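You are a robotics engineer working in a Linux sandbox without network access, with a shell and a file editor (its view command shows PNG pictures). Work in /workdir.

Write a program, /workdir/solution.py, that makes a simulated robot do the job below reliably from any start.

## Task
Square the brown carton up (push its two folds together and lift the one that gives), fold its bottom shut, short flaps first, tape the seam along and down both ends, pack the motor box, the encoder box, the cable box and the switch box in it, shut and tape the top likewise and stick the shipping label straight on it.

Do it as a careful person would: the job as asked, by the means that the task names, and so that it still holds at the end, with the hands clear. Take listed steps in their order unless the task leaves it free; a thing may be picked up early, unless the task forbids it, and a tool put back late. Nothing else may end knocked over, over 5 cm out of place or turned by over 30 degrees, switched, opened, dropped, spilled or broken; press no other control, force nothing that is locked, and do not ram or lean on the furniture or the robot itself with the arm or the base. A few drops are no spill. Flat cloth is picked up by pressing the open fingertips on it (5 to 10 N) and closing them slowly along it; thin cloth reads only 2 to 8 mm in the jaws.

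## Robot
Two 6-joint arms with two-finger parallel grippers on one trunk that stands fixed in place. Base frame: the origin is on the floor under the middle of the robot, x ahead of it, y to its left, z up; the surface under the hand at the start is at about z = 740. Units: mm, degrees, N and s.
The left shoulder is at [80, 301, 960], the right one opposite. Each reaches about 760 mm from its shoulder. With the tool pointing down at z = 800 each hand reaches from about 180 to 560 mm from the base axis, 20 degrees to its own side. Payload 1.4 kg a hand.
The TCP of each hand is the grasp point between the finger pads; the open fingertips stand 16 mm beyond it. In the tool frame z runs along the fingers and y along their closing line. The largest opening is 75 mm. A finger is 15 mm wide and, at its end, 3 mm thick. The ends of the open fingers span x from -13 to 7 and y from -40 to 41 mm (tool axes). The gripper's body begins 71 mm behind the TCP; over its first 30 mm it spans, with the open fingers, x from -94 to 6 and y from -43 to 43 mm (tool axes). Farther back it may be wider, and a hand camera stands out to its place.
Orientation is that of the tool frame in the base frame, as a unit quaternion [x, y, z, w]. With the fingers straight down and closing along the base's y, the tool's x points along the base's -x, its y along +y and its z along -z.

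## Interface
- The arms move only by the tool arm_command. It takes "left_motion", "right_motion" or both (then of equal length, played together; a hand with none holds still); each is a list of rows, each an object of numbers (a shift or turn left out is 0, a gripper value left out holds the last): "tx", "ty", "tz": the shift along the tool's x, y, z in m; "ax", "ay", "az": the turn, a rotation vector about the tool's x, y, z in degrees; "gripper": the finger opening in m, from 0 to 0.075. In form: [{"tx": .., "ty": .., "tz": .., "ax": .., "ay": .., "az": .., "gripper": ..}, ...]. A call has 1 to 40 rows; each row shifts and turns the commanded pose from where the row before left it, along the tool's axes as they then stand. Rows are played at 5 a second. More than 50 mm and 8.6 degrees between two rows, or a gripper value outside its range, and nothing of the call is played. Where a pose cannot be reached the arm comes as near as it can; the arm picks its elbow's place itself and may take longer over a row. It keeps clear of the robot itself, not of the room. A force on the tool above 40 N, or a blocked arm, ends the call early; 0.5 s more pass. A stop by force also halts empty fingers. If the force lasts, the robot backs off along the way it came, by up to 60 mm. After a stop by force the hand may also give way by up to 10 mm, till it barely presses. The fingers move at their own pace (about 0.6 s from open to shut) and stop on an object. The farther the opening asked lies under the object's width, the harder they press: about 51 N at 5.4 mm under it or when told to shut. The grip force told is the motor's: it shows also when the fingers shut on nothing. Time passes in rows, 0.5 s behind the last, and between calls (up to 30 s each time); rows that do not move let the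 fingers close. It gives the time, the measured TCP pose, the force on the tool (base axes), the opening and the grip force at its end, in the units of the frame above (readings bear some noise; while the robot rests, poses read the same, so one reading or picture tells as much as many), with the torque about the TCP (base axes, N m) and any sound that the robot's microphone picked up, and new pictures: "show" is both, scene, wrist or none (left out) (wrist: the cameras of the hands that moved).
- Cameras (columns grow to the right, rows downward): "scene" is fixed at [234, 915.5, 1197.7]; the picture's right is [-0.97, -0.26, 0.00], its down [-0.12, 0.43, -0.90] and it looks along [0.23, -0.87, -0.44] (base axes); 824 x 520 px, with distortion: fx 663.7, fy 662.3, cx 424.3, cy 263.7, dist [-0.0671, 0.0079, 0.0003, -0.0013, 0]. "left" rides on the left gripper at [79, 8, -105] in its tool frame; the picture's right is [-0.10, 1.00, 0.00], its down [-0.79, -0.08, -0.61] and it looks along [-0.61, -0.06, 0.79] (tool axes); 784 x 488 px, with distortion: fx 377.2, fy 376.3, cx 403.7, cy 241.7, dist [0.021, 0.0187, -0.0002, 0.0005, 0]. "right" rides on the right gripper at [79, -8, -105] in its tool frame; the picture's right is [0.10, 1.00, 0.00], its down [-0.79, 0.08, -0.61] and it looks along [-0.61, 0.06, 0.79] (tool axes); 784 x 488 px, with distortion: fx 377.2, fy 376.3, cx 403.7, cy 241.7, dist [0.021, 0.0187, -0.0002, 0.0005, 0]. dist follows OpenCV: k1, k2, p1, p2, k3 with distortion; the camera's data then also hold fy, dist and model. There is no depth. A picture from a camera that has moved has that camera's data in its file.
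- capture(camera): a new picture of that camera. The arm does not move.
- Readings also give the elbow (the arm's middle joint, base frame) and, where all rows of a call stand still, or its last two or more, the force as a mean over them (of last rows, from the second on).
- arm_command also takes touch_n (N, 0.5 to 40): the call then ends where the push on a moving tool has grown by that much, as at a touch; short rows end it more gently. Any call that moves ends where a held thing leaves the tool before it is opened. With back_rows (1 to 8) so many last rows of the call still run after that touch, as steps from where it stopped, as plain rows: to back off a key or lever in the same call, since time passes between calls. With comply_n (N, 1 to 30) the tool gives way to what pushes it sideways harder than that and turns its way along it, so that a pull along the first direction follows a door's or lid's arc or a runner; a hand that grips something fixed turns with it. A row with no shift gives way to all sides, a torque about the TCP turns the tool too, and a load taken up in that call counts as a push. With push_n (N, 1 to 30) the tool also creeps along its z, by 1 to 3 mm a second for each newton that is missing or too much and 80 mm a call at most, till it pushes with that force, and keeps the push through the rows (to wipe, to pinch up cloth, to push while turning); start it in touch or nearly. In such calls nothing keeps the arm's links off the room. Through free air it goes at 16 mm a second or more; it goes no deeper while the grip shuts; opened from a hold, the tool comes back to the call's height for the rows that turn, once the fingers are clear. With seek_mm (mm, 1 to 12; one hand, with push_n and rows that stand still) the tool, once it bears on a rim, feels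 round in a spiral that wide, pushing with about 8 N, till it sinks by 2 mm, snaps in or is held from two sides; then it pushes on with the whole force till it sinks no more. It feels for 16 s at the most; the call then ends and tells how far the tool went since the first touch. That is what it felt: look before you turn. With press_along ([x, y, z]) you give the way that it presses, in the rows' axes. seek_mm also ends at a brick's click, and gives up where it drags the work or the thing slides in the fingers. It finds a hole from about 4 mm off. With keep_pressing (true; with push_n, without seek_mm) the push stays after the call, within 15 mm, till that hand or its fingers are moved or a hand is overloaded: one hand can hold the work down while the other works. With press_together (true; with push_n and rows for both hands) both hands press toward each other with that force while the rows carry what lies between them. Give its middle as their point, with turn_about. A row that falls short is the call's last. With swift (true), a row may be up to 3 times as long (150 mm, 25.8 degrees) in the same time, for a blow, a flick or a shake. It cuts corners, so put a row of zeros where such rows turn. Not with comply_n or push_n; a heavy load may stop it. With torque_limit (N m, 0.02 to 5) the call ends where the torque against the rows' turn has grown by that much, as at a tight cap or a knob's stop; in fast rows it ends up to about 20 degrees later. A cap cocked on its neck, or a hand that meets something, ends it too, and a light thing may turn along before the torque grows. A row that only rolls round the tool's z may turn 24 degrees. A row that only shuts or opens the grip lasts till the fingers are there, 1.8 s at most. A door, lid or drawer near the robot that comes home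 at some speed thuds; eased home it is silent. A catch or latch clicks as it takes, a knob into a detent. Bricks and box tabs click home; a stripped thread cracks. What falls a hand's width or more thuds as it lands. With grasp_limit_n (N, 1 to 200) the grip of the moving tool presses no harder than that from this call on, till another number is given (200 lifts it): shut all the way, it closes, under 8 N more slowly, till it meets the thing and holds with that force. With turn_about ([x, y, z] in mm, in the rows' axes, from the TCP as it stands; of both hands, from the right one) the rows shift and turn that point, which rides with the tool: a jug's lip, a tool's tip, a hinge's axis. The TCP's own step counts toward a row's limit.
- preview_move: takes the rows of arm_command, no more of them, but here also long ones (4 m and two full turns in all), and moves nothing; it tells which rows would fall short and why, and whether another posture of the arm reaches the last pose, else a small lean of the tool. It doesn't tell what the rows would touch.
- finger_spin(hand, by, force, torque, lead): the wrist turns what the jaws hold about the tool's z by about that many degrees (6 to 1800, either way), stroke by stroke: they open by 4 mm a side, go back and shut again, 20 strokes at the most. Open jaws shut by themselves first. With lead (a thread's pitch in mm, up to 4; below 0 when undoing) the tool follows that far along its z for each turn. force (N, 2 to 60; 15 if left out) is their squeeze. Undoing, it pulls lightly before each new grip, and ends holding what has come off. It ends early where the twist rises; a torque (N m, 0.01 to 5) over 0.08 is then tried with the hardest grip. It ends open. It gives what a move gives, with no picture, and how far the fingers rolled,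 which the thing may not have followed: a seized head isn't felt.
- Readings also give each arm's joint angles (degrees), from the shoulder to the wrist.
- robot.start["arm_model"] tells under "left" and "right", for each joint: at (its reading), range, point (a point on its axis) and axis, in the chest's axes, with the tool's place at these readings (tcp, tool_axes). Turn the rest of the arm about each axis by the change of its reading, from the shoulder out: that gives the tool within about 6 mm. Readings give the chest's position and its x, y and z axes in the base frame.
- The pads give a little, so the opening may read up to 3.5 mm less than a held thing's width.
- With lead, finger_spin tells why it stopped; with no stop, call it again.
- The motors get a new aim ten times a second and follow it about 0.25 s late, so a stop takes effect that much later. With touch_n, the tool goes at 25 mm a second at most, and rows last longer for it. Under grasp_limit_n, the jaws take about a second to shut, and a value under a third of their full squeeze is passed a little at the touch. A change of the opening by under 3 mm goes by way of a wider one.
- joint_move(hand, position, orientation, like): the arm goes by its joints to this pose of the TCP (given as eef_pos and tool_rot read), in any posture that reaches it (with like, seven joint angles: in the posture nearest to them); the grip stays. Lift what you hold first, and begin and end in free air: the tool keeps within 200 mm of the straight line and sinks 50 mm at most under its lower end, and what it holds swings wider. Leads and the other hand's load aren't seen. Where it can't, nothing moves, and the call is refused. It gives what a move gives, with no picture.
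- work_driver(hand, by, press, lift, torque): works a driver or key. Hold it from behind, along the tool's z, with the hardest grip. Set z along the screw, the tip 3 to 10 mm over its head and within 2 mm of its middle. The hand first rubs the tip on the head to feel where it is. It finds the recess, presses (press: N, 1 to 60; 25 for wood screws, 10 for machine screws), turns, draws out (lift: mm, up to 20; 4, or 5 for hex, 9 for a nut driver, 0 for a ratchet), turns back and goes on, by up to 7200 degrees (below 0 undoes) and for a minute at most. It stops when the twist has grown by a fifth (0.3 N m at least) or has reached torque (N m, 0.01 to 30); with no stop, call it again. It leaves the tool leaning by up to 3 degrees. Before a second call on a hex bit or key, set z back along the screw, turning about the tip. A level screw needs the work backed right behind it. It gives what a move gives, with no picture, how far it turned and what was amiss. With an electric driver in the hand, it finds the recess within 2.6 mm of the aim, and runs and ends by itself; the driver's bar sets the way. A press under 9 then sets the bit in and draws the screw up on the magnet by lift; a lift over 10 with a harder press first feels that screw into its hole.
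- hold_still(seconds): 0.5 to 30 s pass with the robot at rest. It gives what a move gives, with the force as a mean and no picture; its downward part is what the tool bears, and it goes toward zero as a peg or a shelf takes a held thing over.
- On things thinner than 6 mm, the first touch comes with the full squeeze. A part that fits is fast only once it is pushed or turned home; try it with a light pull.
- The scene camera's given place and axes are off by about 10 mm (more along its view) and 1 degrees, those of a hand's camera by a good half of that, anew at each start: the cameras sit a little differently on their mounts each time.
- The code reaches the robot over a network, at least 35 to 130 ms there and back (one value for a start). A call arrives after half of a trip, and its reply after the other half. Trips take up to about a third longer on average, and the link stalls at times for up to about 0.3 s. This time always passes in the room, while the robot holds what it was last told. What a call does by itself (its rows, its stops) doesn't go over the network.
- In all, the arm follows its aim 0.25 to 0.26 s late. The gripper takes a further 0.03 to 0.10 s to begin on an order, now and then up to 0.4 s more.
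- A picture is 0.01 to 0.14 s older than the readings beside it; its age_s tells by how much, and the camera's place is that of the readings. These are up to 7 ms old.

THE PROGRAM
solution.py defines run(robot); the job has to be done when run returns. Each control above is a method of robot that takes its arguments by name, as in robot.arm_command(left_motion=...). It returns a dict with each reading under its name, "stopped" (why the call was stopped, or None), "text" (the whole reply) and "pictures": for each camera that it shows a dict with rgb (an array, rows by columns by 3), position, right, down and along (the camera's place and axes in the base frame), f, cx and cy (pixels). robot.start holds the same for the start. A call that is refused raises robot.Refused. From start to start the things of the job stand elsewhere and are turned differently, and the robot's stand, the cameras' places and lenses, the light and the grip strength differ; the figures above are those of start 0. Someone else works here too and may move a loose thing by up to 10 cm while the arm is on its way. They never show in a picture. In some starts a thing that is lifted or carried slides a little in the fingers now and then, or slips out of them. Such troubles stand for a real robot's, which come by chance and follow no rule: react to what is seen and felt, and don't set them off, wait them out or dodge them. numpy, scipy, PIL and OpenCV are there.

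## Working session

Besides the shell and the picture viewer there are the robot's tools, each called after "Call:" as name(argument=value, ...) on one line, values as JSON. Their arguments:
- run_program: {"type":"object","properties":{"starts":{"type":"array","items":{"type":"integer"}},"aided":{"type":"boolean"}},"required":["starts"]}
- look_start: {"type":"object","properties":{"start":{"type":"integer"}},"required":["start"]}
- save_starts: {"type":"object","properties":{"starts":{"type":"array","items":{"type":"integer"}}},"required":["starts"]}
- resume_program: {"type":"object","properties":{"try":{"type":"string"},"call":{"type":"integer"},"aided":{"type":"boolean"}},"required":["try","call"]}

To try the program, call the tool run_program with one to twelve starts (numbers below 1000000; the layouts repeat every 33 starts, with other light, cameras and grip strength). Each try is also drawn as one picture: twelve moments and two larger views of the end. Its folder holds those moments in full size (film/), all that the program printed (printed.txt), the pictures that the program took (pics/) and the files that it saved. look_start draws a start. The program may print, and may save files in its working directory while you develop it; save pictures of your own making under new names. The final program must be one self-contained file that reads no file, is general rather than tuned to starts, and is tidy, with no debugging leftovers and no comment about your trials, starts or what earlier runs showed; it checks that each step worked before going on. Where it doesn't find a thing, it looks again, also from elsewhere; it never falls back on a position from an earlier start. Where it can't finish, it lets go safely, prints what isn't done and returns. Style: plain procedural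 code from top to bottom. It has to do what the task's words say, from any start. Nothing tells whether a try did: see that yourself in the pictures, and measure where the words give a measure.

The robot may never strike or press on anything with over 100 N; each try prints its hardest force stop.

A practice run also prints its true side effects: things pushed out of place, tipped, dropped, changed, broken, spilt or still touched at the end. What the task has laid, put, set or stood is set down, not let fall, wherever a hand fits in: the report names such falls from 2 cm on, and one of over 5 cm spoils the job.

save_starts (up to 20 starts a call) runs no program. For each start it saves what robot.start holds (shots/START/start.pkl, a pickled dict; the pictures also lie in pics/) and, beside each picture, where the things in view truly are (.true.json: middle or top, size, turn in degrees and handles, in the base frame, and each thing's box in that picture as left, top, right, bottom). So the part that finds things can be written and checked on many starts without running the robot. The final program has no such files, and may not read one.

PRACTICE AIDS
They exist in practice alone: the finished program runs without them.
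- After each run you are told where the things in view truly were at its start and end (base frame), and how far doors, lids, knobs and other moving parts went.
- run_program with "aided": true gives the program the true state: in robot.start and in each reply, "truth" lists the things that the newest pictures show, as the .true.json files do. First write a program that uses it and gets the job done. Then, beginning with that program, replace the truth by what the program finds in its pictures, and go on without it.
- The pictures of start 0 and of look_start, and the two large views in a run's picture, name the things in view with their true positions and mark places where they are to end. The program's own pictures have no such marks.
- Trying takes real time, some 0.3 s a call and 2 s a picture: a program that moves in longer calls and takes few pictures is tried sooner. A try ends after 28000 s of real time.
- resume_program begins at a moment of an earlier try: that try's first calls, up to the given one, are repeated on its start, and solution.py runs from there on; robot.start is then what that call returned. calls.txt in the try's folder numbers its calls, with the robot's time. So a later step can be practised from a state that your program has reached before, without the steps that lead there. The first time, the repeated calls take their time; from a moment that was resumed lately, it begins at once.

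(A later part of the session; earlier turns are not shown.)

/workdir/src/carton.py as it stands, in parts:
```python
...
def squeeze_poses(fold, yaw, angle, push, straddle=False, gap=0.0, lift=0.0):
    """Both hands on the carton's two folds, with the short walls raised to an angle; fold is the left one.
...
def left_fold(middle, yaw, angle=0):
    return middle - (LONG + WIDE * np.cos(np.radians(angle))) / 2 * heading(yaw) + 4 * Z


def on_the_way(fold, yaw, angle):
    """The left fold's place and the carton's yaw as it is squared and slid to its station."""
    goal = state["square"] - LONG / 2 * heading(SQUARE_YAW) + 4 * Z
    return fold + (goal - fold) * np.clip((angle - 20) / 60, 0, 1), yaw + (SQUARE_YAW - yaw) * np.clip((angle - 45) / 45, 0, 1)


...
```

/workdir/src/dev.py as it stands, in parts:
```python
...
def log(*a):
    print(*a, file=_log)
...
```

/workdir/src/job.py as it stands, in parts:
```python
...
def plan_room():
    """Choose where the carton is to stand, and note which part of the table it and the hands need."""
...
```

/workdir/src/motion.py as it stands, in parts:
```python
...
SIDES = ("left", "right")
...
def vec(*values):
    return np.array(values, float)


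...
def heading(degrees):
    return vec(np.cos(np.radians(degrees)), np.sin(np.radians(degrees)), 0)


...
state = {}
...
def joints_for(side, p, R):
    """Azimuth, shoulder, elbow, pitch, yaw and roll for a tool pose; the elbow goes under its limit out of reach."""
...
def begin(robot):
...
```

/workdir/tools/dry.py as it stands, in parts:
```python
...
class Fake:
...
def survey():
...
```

Call:
run_program(starts=[0,6], aided=true)

```text
start 0: the program ran to its end; ended at 175 s after 125 calls; force stops 0; side effects: none; picture: runs/090_start0/film.png
truly, at the start (base frame, mm): brown carton middle [479.0, 141.0, 742.0], turned -117.0 degrees; motor box middle [312.0, 371.0, 760.0], turned -100.0 degrees; brown carton inside top [439.0, 161.0, 828.0], turned -117.0 degrees; encoder box middle [396.0, 385.0, 757.0], turned -99.0 degrees; cable box middle [511.0, 357.0, 754.0], turned -138.0 degrees; switch box middle [596.0, 461.0, 755.0], turned -160.0 degrees; shipping label middle [706.0, -357.0, 815.0], turned -86.0 degrees; brown carton right bottom flap middle [307.0, -2.0, 745.0], turned to -0.0 degrees (shut 90.0, open 0.0); brown carton back bottom flap middle [319.0, 31.0, 752.0], turned to 0.0 degrees (shut 90.0, open 0.0); brown carton back wall middle [403.0, -11.0, 752.0], turned to 178.0 degrees (shut 90.0, open 0.0); brown carton left bottom flap middle [415.0, 213.0, 749.0], turned to 0.0 degrees (shut 90.0, open 0.0); brown carton front bottom flap middle [395.0, 183.0, 742.0], turned to 0.0 degrees (shut 90.0, open 0.0); brown carton left wall middle [495.0, 172.0, 749.0], turned to 2.0 degrees (shut 90.0, open 0.0); brown carton back top flap middle [487.0, -53.0, 752.0], turned to 0.0 degrees (shut 90.0, open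 0.0); tennis ball middle [454.0, 564.0, 777.0], turned -91.0 degrees; white dish middle [454.0, 564.0, 751.0], turned -91.0 degrees
truly, at the end (base frame, mm): brown carton middle [478.0, 144.0, 742.0], turned -116.0 degrees; motor box middle [312.0, 371.0, 760.0], turned -100.0 degrees; brown carton inside top [438.0, 163.0, 828.0], turned -116.0 degrees; encoder box middle [396.0, 385.0, 757.0], turned -99.0 degrees; cable box middle [511.0, 357.0, 754.0], turned -138.0 degrees; switch box middle [596.0, 461.0, 755.0], turned -160.0 degrees; shipping label middle [706.0, -357.0, 815.0], turned -86.0 degrees; red tape gun middle [454.0, -373.0, 769.0], turned 53.0 degrees; brown carton left bottom flap middle [412.0, 215.0, 749.0], turned to 0.1 degrees (shut 90.0, open 0.0); brown carton front bottom flap middle [393.0, 185.0, 742.0], turned to 0.0 degrees (shut 90.0, open 0.0); brown carton left wall middle [493.0, 176.0, 749.0], turned to 2.0 degrees (shut 90.0, open 0.0); tennis ball middle [454.0, 564.0, 777.0], turned -91.0 degrees; white dish middle [454.0, 564.0, 751.0], turned -91.0 degrees; brown carton back bottom flap middle [320.0, 32.0, 751.0], turned to 0.3 degrees (shut 90.0, open 0.0); brown carton right wall middle [389.0, -41.0, 745.0], turned to 2.0 degrees (shut 90.0, open 0.0); brown carton right top flap middle [470.0, -80.0, 745.0], turned to -0.0 degrees (shut 90.0, open 0.0)
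truly, parts that move: brown carton right bottom flap turns from 90 (shut) to 0 (open) degrees: -0 at the start, -0.1 to -0 on the way, -0 at the end; brown carton back bottom flap turns from 90 (shut) to 0 (open) degrees: 0 at the start, 0 to 0.3 on the way, 0.3 at the end; brown carton back wall turns from 90 (shut) to 0 (open) degrees: 178 at the start, 178 to 178 on the way, 178 at the end; brown carton left bottom flap turns from 90 (shut) to 0 (open) degrees: 0 at the start, 0 to 0.1 on the way, 0.1 at the end; brown carton front bottom flap turns from 90 (shut) to 0 (open) degrees: 0 at the start, 0 to 0 on the way, 0 at the end; brown carton left wall turns from 90 (shut) to 0 (open) degrees: 2 at the start, 2 to 2 on the way, 2 at the end; brown carton back top flap turns from 90 (shut) to 0 (open) degrees: 0 at the start, 0 to 0.2 on the way, 0.2 at the end; brown carton left top flap turns from 90 (shut) to 0 (open) degrees: 0 at the start, 0 to 0.1 on the way, 0.1 at the end
Trouble: a move was stopped: stopped in row 11 (right hand): the arm was blocked (hand on something outside); the commanded pose is now the measured one.
Trouble: a move was stopped: stopped in row 11 (right hand): the arm was blocked (hand on something outside); the commanded pose is now the measured one.
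Trouble: a move was stopped: stopped in row 11 (right hand): the arm was blocked (hand on something outside); the commanded pose is now the measured one.
Trouble: a move was stopped: stopped in row 11 (right hand): the arm was blocked (hand on something outside); the commanded pose is now the measured one.
Not done: squaring the carton; turning its bottom up; folding the short bottom flaps; shutting and taping the bottom; sliding the carton back; turning it on its side; turning it upright; packing the motor box; packing the encoder box; packing the cable box; packing the switch box; folding the short top flaps; shutting and taping the top; putting the tape gun back; sliding the carton back; taking the label; laying it on the carton; pressing it down; clearing the hands.

start 6: the program ran to its end; ended at 178 s after 133 calls; force stops 1, the hardest at 40 N; side effects: none; picture: runs/090_start6/film.png
truly, at the start (base frame, mm): brown carton middle [500.0, 53.0, 742.0], turned -94.0 degrees; motor box middle [495.0, 327.0, 760.0], turned -90.0 degrees; brown carton inside top [455.0, 57.0, 828.0], turned -94.0 degrees; encoder box middle [765.0, 400.0, 757.0], turned 33.0 degrees; cable box middle [651.0, 413.0, 754.0], turned -29.0 degrees; switch box middle [602.0, 273.0, 755.0], turned 14.0 degrees; shipping label middle [795.0, -330.0, 815.0], turned -52.0 degrees; brown carton back bottom flap middle [393.0, -109.0, 752.0], turned to 0.0 degrees (shut 90.0, open 0.0); brown carton right bottom flap middle [395.0, -144.0, 745.0], turned to -0.0 degrees (shut 90.0, open 0.0); brown carton front bottom flap middle [406.0, 61.0, 742.0], turned to 0.0 degrees (shut 90.0, open 0.0); brown carton left bottom flap middle [413.0, 95.0, 749.0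], turned to 0.0 degrees (shut 90.0, open 0.0); brown carton back wall middle [487.0, -116.0, 752.0], turned to 178.0 degrees (shut 90.0, open 0.0); brown carton right wall middle [484.0, -151.0, 745.0], turned to 2.0 degrees (shut 90.0, open 0.0); tennis ball middle [494.0, 485.0, 777.0], turned -101.0 degrees; brown carton left wall middle [502.0, 89.0, 749.0], turned to 2.0 degrees (shut 90.0, open 0.0); white dish middle [494.0, 485.0, 751.0], turned -101.0 degrees
truly, at the end (base frame, mm): brown carton middle [454.0, 60.0, 742.0], turned -92.0 degrees; motor box middle [400.0, 348.0, 760.0], turned -179.0 degrees; brown carton inside top [409.0, 62.0, 828.0], turned -92.0 degrees; encoder box middle [765.0, 400.0, 757.0], turned 33.0 degrees; cable box middle [651.0, 413.0, 754.0], turned -29.0 degrees; switch box middle [602.0, 273.0, 755.0], turned 14.0 degrees; shipping label middle [795.0, -330.0, 815.0], turned -52.0 degrees; brown carton right bottom flap middle [356.0, -140.0, 754.0], turned to 0.5 degrees (shut 90.0, open 0.0); brown carton back bottom flap middle [353.0, -104.0, 770.0], turned to 0.0 degrees (shut 90.0, open 0.0); brown carton left bottom flap middle [365.0, 100.0, 758.0], turned to 0.2 degrees (shut 90.0, open 0.0); tennis ball middle [494.0, 485.0, 777.0], turned -101.0 degrees; brown carton right wall middle [446.0, -144.0, 754.0], turned to 8.3 degrees (shut 90.0, open 0.0); brown carton back wall middle [447.0, -108.0, 770.0], turned to 171.7 degrees (shut 90.0, open 0.0); red tape gun middle [549.0, -372.0, 769.0], turned 54.0 degrees; white dish middle [494.0, 485.0, 751.0], turned -101.0 degrees; brown carton left wall middle [455.0, 96.0, 758.0], turned to 8.3 degrees (shut 90.0, open 0.0)
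truly, parts that move: brown carton back bottom flap turns from 90 (shut) to 0 (open) degrees: 0 at the start, 0 to 0 on the way, 0 at the end; brown carton right bottom flap turns from 90 (shut) to 0 (open) degrees: -0 at the start, -0 to 0.5 on the way, 0.5 at the end; brown carton front bottom flap turns from 90 (shut) to 0 (open) degrees: 0 at the start, 0 to 0.6 on the way, 0.1 at the end; brown carton left bottom flap turns from 90 (shut) to 0 (open) degrees: 0 at the start, 0 to 0.2 on the way, 0.2 at the end; brown carton back wall turns from 90 (shut) to 0 (open) degrees: 178 at the start, 122.2 to 178 on the way, 171.7 at the end; brown carton right wall turns from 90 (shut) to 0 (open) degrees: 2 at the start, 2 to 57.8 on the way, 8.3 at the end; brown carton left wall turns from 90 (shut) to 0 (open) degrees: 2 at the start, 2 to 57.8 on the way, 8.3 at the end; brown carton right top flap turns from 90 (shut) to 0 (open) degrees: -0 at the start, -0 to 0.4 on the way, 0.4 at the end
Trouble: a move was stopped: stopped in row 9 (left hand): the force on the tool passed its limit at 40 N (the readings are from after the stop); the commanded pose is now the measured one.
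Trouble: the carton is no longer where it was seen.
Trouble: the carton is no longer where it was seen.
Trouble: the carton is no longer where it was seen.
Not done: squaring the carton; turning its bottom up; folding the short bottom flaps; shutting and taping the bottom; sliding the carton back; turning it on its side; turning it upright; packing the motor box; packing the encoder box; packing the cable box; packing the switch box; folding the short top flaps; shutting and taping the top; putting the tape gun back; sliding the carton back; taking the label; laying it on the carton; pressing it down; clearing the hands.
```

```bash
cd /workdir; cat > tools/ov.sh <<'EOF'
#!/bin/bash
# ov.sh RUNPREFIX : overview
for d in /workdir/runs/$1*; do echo "== $(basename $d)"; grep -E '^STEP|NOTE|CARTON|TROUBLE|LABEL|TRUE label|snap,|, snap|LOW|PLAN' $d/log.txt | sed -E 's/ [LR]\[[^]]*\] e\[[^]]*\]//g; s/^STEP ([0-9]+) [^|]*\| call/\nS\1 #/; s/ cpu=[0-9]+//; s/NOTE //; s/CARTON [a-z ]+/C/; s/np.float64//g; s/ +/ /g' | tr '\n' '~' | sed 's/~~/\n/g; s/~/;/g' | cut -c1-${2:-420}; echo; done
EOF
chmod +x tools/ov.sh; tools/ov.sh 090
```

```text
== 090_start0
;S0 # 0 t=0.0 rt=0
S1 # 37 t=43.8 rt=106; still there [-1. -2.6 -0.5] 0.95 0.9; gun width 21.8
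S2 # 53 t=71.7 rt=144; C[438.1 64.2] -116.9 err u 2.0 v -1.5 yaw 0.1; still there [ 0.2 -0.6 0.9] 0.88 0.99; apart 412.29 419.0; TROUBLE Failed('a move was stopped: stopped in row 11 (right hand): the arm was blocked (hand on something outside); the commanded pose is now the measured one') ['square_up:1919', 'crack_open:1165', 'move:284', 'play:2131', 'play:269']; C[438.6 65.5] -116.7 err u 1.5 v -1.3 yaw 0.3; still 

== 090_start6
;S0 # 0 t=0.0 rt=0
S1 # 37 t=43.6 rt=105; still there [ 0.1 -0.5 -0.8] 0.95 0.96; gun width 21.8
S2 # 63 t=90.1 rt=166; C[493.1 -35.2] -94.7 ; still there [ 3.9 -0.2 1.5] 0.86 0.99; apart 413.31 419.0; cracked 17 407.38; TROUBLE Failed('a move was stopped: stopped in row 9 (left hand): the force on the tool passed its limit at 40 N (the readings are from after the stop); the commanded pose is now the measured one') ['square_up:1920', 'raise_walls:1178', 'move:284', 'play:2131', 'play:269']; C[449. -25.5] -94.0 e
```

```bash
cd /workdir && sed -n '/^STEP 2/,$p' runs/090_start0/log.txt | grep -vE '^snap|FIT' | cut -c1-230 | head -16; echo; sed -n '/^STEP 2/,$p' runs/090_start6/log.txt | grep -vE '^snap' | cut -c1-230 | head -42
```

```text
STEP 2 squaring the carton | call 53 t=71.7 rt=144 cpu=18
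#54 t=73.9 look_from L[ 345.1  231.1 1014.2] e[-2.9  2.5 -0.2] F[-0.4  0.7 -1.8] w75.1 R[ 345.4  -96.4 1012.3] e[-1.7  0.2 -2.2] F[ 0.  -1.2 -2.6] w75.1 
   CARTON flat [438.1  64.2] -116.9 err u 2.0 v -1.5 yaw 0.1
   TRUE c[479.0, 141.0, 742.0] yaw-117.0 tilt0 babo=0 bato=0 frbo=0 lebo=0 leto=0 lewa=2 ribo=-0
#57 t=79.4 take_folds L[534.2 265.2 863.1] e[-1.6  1.3  2.7] F[-6.7 -1.  -0.9] w0.0 R[ 340.  -130.8  864.2] e[1.  0.3 2. ] F[-2.5 -0.3  0.6] w0.0 
   NOTE still there [ 0.2 -0.6  0.9] 0.88 0.99
#60 t=81.2 take_folds L[536.  266.6 767.8] e[-0.9  3.2  3.1] F[-4.4 -0.8 -0.5] w0.0 R[ 340.6 -131.1  768.4] e[1.7 0.  2.3] F[-1.9 -0.4  0.7] w0.0 
#61 t=82.6 take_folds L[536.6 264.8 750. ] e[-0.7  1.6  4.2] F[-8.2 -1.1  0.9] w0.0 R[ 340.8 -130.3  754. ] e[1.8 0.8 6.9] F[ 0.3 -0.9  5. ] w0.0 
#62 t=84.3 take_folds L[533.  255.5 751.5] e[23.3 26.4 10. ] F[9.6 6.6 3.4] w0.0 R[ 349.9 -119.5  755.5] e[-24.2 -30.6  -5.2] F[-4.4 -6.4  0.9] w0.0 
   NOTE apart 412.29 419.0
#63 t=87.6 crack_open L[535.2 260.2 751.1] e[62.8 81.8 -9.6] F[-2.2  0.8 -0.1] w0.0 R[ 339.9 -128.5  770.4] e[ -83.5 -101.4  -41.8] F[-0.4 -0.6  1.7] w0.0 stops so far: 1 ; stopped in row 11 (right hand): the arm was blocked (hand
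   TROUBLE Failed('a move was stopped: stopped in row 11 (right hand): the arm was blocked (hand on something outside); the commanded pose is now the measured one') ['square_up:1919', 'crack_open:1165', 'move:284', 'play:2131', 'p
   TRUE c[480.0, 142.0, 742.0] yaw-117.0 tilt0 bato=0 frbo=0 lebo=0 leto=0 lewa=2 ribo=-0 rito=0
#65 t=88.7 get_clear L[532.4 264.3 779.5] e[-4.3 -6.2 -4.3] F[ 7.  -0.1 -0.9] w0.0 R[ 350.  -119.1  801.8] e[ 9.   7.2 -3.5] F[-0.4 -0.6 -1.2] w0.0 stops so far: 1
#66 t=89.8 get_clear L[532.8 264.  779.9] e[-3.8 -6.5 -3.9] F[-0.3 -0.3 -0.6] w0.0 R[ 347.  -120.4  872. ] e[ 5.   3.9 -3.2] F[-0.8 -0.4 -1.4] w0.0 stops so far: 1
#67 t=91.0 get_clear L[532.8 264.  779.9] e[-3.8 -6.5 -3.9] F[-0.3 -0.3  0.5] w0.0 R[ 345.8 -123.7  931.3] e[ 3.7  0.6 -3.8] F[-2.7 -0.7 -1. ] w0.0 stops so far: 1

STEP 2 squaring the carton | call 63 t=90.1 rt=166 cpu=21
#64 t=93.5 look_from L[ 403.2  129.  1015.9] e[ 0.   1.6 -0.5] F[-0.5  1.7 -1.7] w74.6 R[ 400.4 -197.4 1013.8] e[-1.6 -1.5 -0.6] F[ 1.9 -0.7  0.6] w75.0 
   FIT card [493.1 -35.2 -94.7] sd [0.4 1.2 0.2] share 0.98 views 2
   CARTON flat [493.1 -35.2] -94.7 
   TRUE babo=0 bato=0 frbo=0 lebo=0 lewa=2 ribo=-0 rito=-0
#67 t=97.7 take_folds L[510.8 187.2 864.1] e[-0.6  0.8  3.3] F[-1.7  0.7  0.4] w0.0 R[ 475.9 -252.1  863.8] e[0.9 1.4 1.7] F[1.4 0.5 0.7] w0.0 
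   NOTE still there [ 3.9 -0.2  1.5] 0.86 0.99
#70 t=99.5 take_folds L[511.9 187.  771.2] e[0.5 0.6 6.3] F[-0.9 -0.3  1.8] w0.0 R[ 476.9 -251.6  768.1] e[1.9 1.9 2. ] F[-0.8 -0.4  0.2] w0.0 
#71 t=100.9 take_folds L[511.5 186.2 752.3] e[ 0.  -0.1  6.4] F[-1.6  0.6  2.2] w0.0 R[ 476.9 -251.6  755.4] e[1.9 1.9 8.3] F[-0.5 -0.3  3.5] w0.0 
#72 t=102.8 take_folds L[510.4 176.  752.9] e[ 7.9 23.   7.4] F[-0.3  6.2  2.4] w0.0 R[ 478.4 -241.   755.9] e[ -3.5 -28.7   2. ] F[ 2.1 -5.5 -0.5] w0.0 
   NOTE apart 413.31 419.0
#73 t=105.2 crack_open L[509.8 171.5 753.9] e[ 19.   70.9 -13.3] F[ 3.1 15.3  4.2] w0.0 R[ 476.9 -235.8  767.3] e[-10.8 -84.1 -13.7] F[ -0.5 -15.8  -0.2] w0.0 
#74 t=107.8 crack_open L[507.2 176.2 754.6] e[22.  34.6 -6.7] F[ 7.6  6.9 -0.1] w0.0 R[ 462.8 -226.9  838.9] e[ -1.2 -39.1  -4.5] F[ 1.  -7.5  0.4] w0.0 
   NOTE cracked 17 407.38
#75 t=110.1 raise_walls L[459.5 171.8 753.6] e[ 24.   33.7 -13.4] F[ 3.   1.4 -0.8] w0.0 R[ 432.3 -176.2  896.8] e[ -3.3 -81.  -11.7] F[-0.8 -1.6 -0.2] w0.0 stops so far: 1, the hardest at 40 N ; stopped in row 9 (left hand): the 
   TROUBLE Failed('a move was stopped: stopped in row 9 (left hand): the force on the tool passed its limit at 40 N (the readings are from after the stop); the commanded pose is now the measured one') ['square_up:1920', 'raise_wal
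   TRUE c[450.0, 40.0, 745.0] yaw-95.0 tilt1 babo=0 bato=0 lebo=0 leto=0 lewa=58 ribo=-0 rito=-0
#77 t=111.2 get_clear L[458.3 184.8 779.4] e[-0.4 -0.5 -5.2] F[ 1.3  1.5 -2.3] w0.0 R[ 431.4 -179.6  925.3] e[-0.7  0.7 -6.2] F[ 1.  -0.5 -1.3] w0.0 stops so far: 1, the hardest at 40 N
#78 t=112.4 get_clear L[457.9 197.2 846.4] e[ 0.1 -1.6 -4.3] F[ 0.2 -1.  -1.8] w0.0 R[ 432.6 -182.2 1000.9] e[ 0.9  2.2 -0.3] F[-4.7 -0.6 -2.4] w0.0 stops so far: 1, the hardest at 40 N
#79 t=113.5 get_clear L[457.1 197.9 907.6] e[-0.7 -0.9 -3.1] F[ 1.1  0.8 -1.9] w0.0 R[ 433.1 -182.1 1000.8] e[ 1.3  2.3 -0.3] F[-2.6  0.  -1.2] w0.0 stops so far: 1, the hardest at 40 N
#80 t=115.5 get_clear L[ 291.1  327.7 1037.5] e[ 1.1 -2.3 -2.5] F[-0.3  1.  -2.2] w0.0 stops so far: 1, the hardest at 40 N
#81 t=116.3 settle L[ 290.2  330.1 1038.4] e[ 0.2  0.1 -1.6] F[-1.5 -0.3 -0.7] w0.0 R[ 433.4 -182.  1001.2] e[1.6 2.4 0. ] F[-1.4  0.1 -0.7] w0.0 stops so far: 1, the hardest at 40 N
#82 t=118.1 get_clear R[ 292.1 -327.5 1034.8] e[ 2.1  2.5 -5.2] F[0.9 0.8 1.8] w0.0 stops so far: 1, the hardest at 40 N
#83 t=118.8 settle L[ 290.2  330.1 1038.4] e[ 0.2  0.1 -1.6] F[-0.8 -0.7 -0.8] w0.0 R[ 290.  -330.  1037.6] e[-0.  -0.  -2.4] F[-0.3 -0.2 -0.7] w0.0 stops so far: 1, the hardest at 40 N
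#84 t=121.3 look_from L[ 400.4  127.5 1017.2] e[-1.8  1.8  0.8] F[ 1.1 -0.8  1.3] w75.0 R[ 399.  -198.1 1013.2] e[-2.1 -0.5 -1.2] F[1.9 1.2 0.8] w75.0 stops so far: 1, the hardest at 40 N
   FIT card [449.  -25.5 -94. ] sd [0.5 1.7 0.2] share 0.49 views 2
   FIT card [457.2 -15.  -92. ] sd [0.5 1.5 0.2] share 0.42 views 2
   FIT card [464.1 -26.1 -90.2] sd [0.5 1.3 0.2] share 0.32 views 2
   FIT card [459.3 -64.3 -59.7] sd [2.5 3.5 1.2] share 0.03 views 2
   FIT card [441.8 -70.1 -65.5] sd [2.1 1.8 1. ] share 0.04 views 2
   FIT card [464.9  -5.8 -97.6] sd [1.1 1.6 0.8] share 0.12 views 2
   CARTON flat [449.  -25.5] -94.0 err u 1.5 v -2.0 yaw -2.0
   TRUE c[454.0, 60.0, 742.0] yaw-92.0 tilt0 babo=0 bato=0 frbo=0 lebo=0 leto=0 lewa=8 ribo=0 rito=0
#87 t=124.6 make_room L[ 290.5  330.2 1039.8] e[ 0.5  0.2 -0.2] F[ 2.4 -1.6  1.9] w75.0 stops so far: 1, the hardest at 40 N
#88 t=127.2 look_from R[ 465.4 -312.5  971.6] e[0.5 1.  0.8] F[-5.6 -0.7 -2.6] w75.0 stops so far: 1, the hardest at 40 N
   FIT gun red [ 504.6 -462.7   53.7] sd [0.9 0.9 0.5] share 0.69 views 1
   GUN [ 504.6 -462.7] 53.7 true ([507.0, -458.0, 769.0], 54.0, 0)
#90 t=129.1 make_room R[ 288.8 -329.9 1041.9] e[-1.2  0.1  1.9] F[ 1.2  0.5 -0.6] w75.0 stops so far: 1, the hardest at 40 N
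#91 t=131.2 take_folds L[462.5 201.  859.9] e[-2.1  4.7 -1. ] F[-6.6 -0.1 -0.5] w0.0 R[ 430.8 -242.2  860.7] e[-2.8  1.7 -1.4] F[-2.6  0.5 -0.1] w0.0 stops so far: 1, the hardest at 40 N
   NOTE still there [27.3  1.   1.7] 0.64 1.0
   TROUBLE Failed('the carton is no longer where it was seen') ['square_up:1917', 'take_folds:1153', 'require_still_there:760', 'require:27']
   TRUE c[454.0, 60.0, 742.0] yaw-92.0 tilt0 babo=0 bato=0 lebo=0 leto=0 lewa=8 ribo=0 rito=0
```

```bash
cd /workdir && python3 - <<'EOF'
import cv2,numpy as np,glob
a=cv2.imread(sorted(glob.glob('runs/090_start0/*trouble*png'))[0]); b=cv2.imread(sorted(glob.glob('runs/090_start6/*trouble*png'))[0])
cv2.imwrite('/tmp/a.png',cv2.resize(np.clip(np.hstack([a,b])*1.4,0,255).astype('uint8'),None,fx=.8,fy=.8,interpolation=cv2.INTER_AREA))
EOF
```

```text
(no output)
```

View /tmp/a.png

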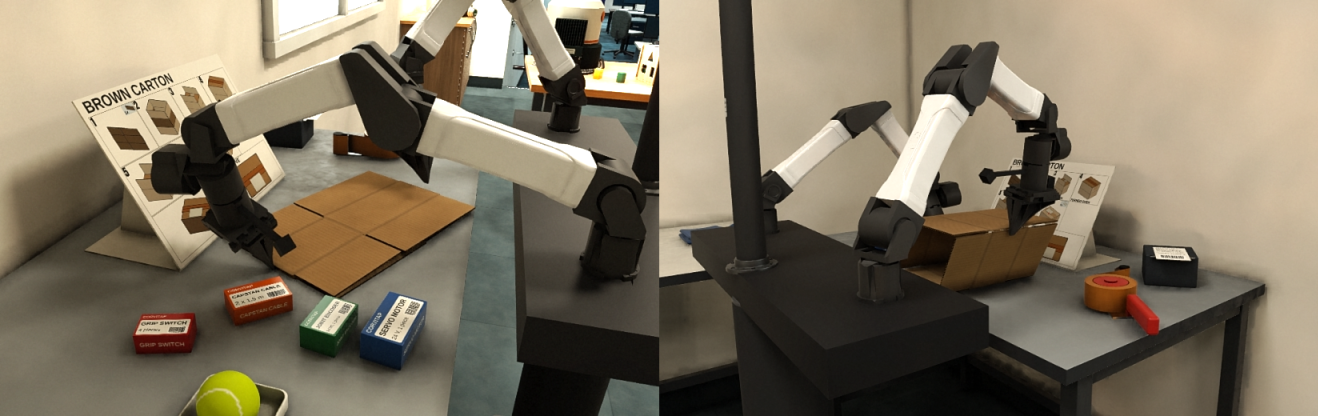

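```bash
cd /workdir && cat > /tmp/t2.py <<'EOF'
import sys; sys.argv=sys.argv[:1]
exec(open('/workdir/tools/dry.py').read())
f=Fake(); begin(f)
state['square']=vec(435,20,740); m,yaw=vec(493,-35,740),-94.7; fold=left_fold(m,yaw)
for a in (8,20,35,45,55,60,70,90):
    P=squeeze_poses(*on_the_way(fold,yaw,a),a,0); print(a,[joints_for(s,*P[s]) for s in SIDES])
for L in range(33):
    f=Fake(); begin(f); survey(); m,yaw=state['carton']; fold=left_fold(m,yaw); plan_room()
    try:
        A,B=squeeze_poses(fold,yaw,8,0),squeeze_poses(fold,yaw,8,17)
        o=[(round(np.linalg.norm(A[s][0]-B[s][0])),round(joints_for(s,*A[s])[2]),round(np.degrees(np.arccos(-A[s][1][2,2])))) for s in SIDES]
    except Failed as e: o=e
    b=state['room']['board',0]; print(L,m[:2],round(yaw),'sq',state['square'][0],'board',(b[0]-96.5*heading(b[1]+90))[:2],round(b[1]),o)
EOF
python3 /tmp/t2.py
```

```text
8 [array([ -7.,  68.,  55.,  56., -24.,  -2.]), array([ 8., 55., 73., 54., -4., 13.])]
20 [array([ -6.,  68.,  55.,  56., -25.,  -2.]), array([ 8., 52., 70., 59., -2., 13.])]
35 [array([ -6.,  63.,  66.,  51., -29.,  -1.]), array([ 8., 44., 76., 60.,  4., 13.])]
45 [array([ -6.,  61.,  71.,  47., -32.,  -1.]), array([ 8., 39., 78., 60.,  8., 13.])]
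55 [array([ -6.,  58.,  78.,  43., -35.,  -2.]), array([ 9., 37., 78., 61., 13., 13.])]
60 [array([ -5.,  57.,  81.,  41., -36.,  -3.]), array([ 9., 37., 78., 62., 15., 13.])]
70 [array([ -6.,  54.,  87.,  36., -36.,  -5.]), array([13., 36., 77., 64., 15., 15.])]
90 [array([ -7.,  50.,  94.,  31., -36.,  -8.]), array([19., 39., 69., 67., 14., 20.])]
0 [440.  65.] -117 sq 400.0 board [663.  86.] -93 [(101, 37, 26), (130, 106, 4)]
1 [ 286. -124.] -91 sq 360.0 board [510. -74.] -90 [(73, 129, 24), (65, 135, 4)]
2 [426.  39.] -105 sq 400.0 board [757.  54.] -90 [(85, 63, 24), (108, 102, 4)]
3 [350. -60.] -90 sq 400.0 board [596. -26.] -90 [(63, 118, 24), (74, 117, 4)]
4 [430.  20.] -90 sq 400.0 board [709.  24.] -89 [(70, 94, 24), (92, 86, 4)]
5 [ 404. -124.] -89 sq 400.0 board [673. -10.] -99 [(75, 100, 24), (80, 100, 4)]
6 [494. -32.] -94 sq 435.0 board [784. -32.] -90 [(84, 57, 24), (95, 71, 4)]
7 [331.  40.] -71 sq 400.0 board [675.  71.] -89 [(56, 150, 24), (83, 94, 4)]
8 [430. -30.] -90 sq 400.0 board [718. -10.] -89 [(70, 94, 24), (86, 91, 4)]
9 [365.   4.] -96 sq 400.0 board [672. -53.] -87 [(66, 105, 24), (90, 114, 4)]
10 [372.  59.] -92 sq 400.0 board [673. 131.] -92 [(67, 108, 24), (97, 102, 4)]
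11 [430.  70.] -90 sq 400.0 board [725.  54.] -90 [(73, 92, 24), (98, 79, 4)]
12 [392. -21.] -90 sq 400.0 board [649.  -8.] -90 [(65, 107, 24), (83, 102, 4)]
13 [480. -80.] -90 sq 435.0 board [745. -91.] -91 [(79, 73, 24), (91, 73, 4)]
14 [444. -62.] -102 sq 400.0 board [734. -62.] -90 [(84, 59, 24), (87, 101, 4)]
15 [408.  -5.] -96 sq 400.0 board [698.  -5.] -90 [(72, 91, 24), (90, 103, 4)]
16 [435.  34.] -84 sq 400.0 board [725.  34.] -90 [(66, 103, 24), (94, 74, 4)]
17 [288. -40.] -78 sq 400.0 board [575. -40.] -90 [(71, 152, 24), (70, 121, 4)]
18 [404. -76.] -60 sq 400.0 board [717. -13.] -91 [(114, 143, 24), (100, 64, 4)]
19 [358. -80.] -90 sq 400.0 board [585. -21.] -79 [(66, 115, 24), (73, 115, 4)]
20 [500. -75.] -81 sq 435.0 board [753.  28.] -88 [(78, 86, 24), (101, 44, 4)]
21 [467.  33.] -90 sq 422.0 board [757.  33.] -90 [(76, 80, 24), (97, 70, 4)]
22 [507. -52.] -65 sq 435.0 board [799.  87.] -90 [(89, 112, 24), (116, 35, 13)]
23 [ 409. -141.] -129 sq 400.0 board [644. -47.] -92 [(113, 37, 33), (102, 136, 4)]
24 [373.  87.] -119 sq 400.0 board [614. 101.] -91 [(91, 54, 24), (144, 120, 4)]
25 [319.  31.] -92 sq 400.0 board [622.  96.] -90 [(59, 124, 24), (92, 120, 4)]
26 [377. -25.] -84 sq 400.0 board [769. -40.] -86 [(62, 121, 24), (80, 101, 4)]
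27 [351. -57.] -86 sq 400.0 board [714.  -8.] -90 [(64, 124, 24), (74, 112, 4)]
28 [380. -80.] -90 sq 400.0 board [652. -73.] -91 [(68, 109, 24), (76, 109, 4)]
29 [ 368. -115.] -94 sq 400.0 board [580. -83.] -85 [(70, 103, 24), (72, 116, 4)]
30 [465. -78.] -101 sq 419.7812353929937 board [703. -89.] -87 [(87, 48, 24), (87, 94, 4)]
31 [340. -39.] -85 sq 400.0 board [672. -11.] -92 [(61, 129, 24), (75, 113, 4)]
32 [430.  20.] -90 sq 400.0 board [711.  29.] -90 [(70, 94, 24), (92, 86, 4)]
```

```bash
cd /workdir; ls; wc -l src/*.py
```

```text
__pycache__
cal4.pkl
exp
pics
runs
shots
solution.py
src
start0
tools
   241 src/boxes.py
   270 src/carton.py
   132 src/dev.py
   253 src/find.py
   192 src/job.py
    81 src/label.py
   452 src/motion.py
   169 src/tape.py
   378 src/vision.py
  2168 total
```

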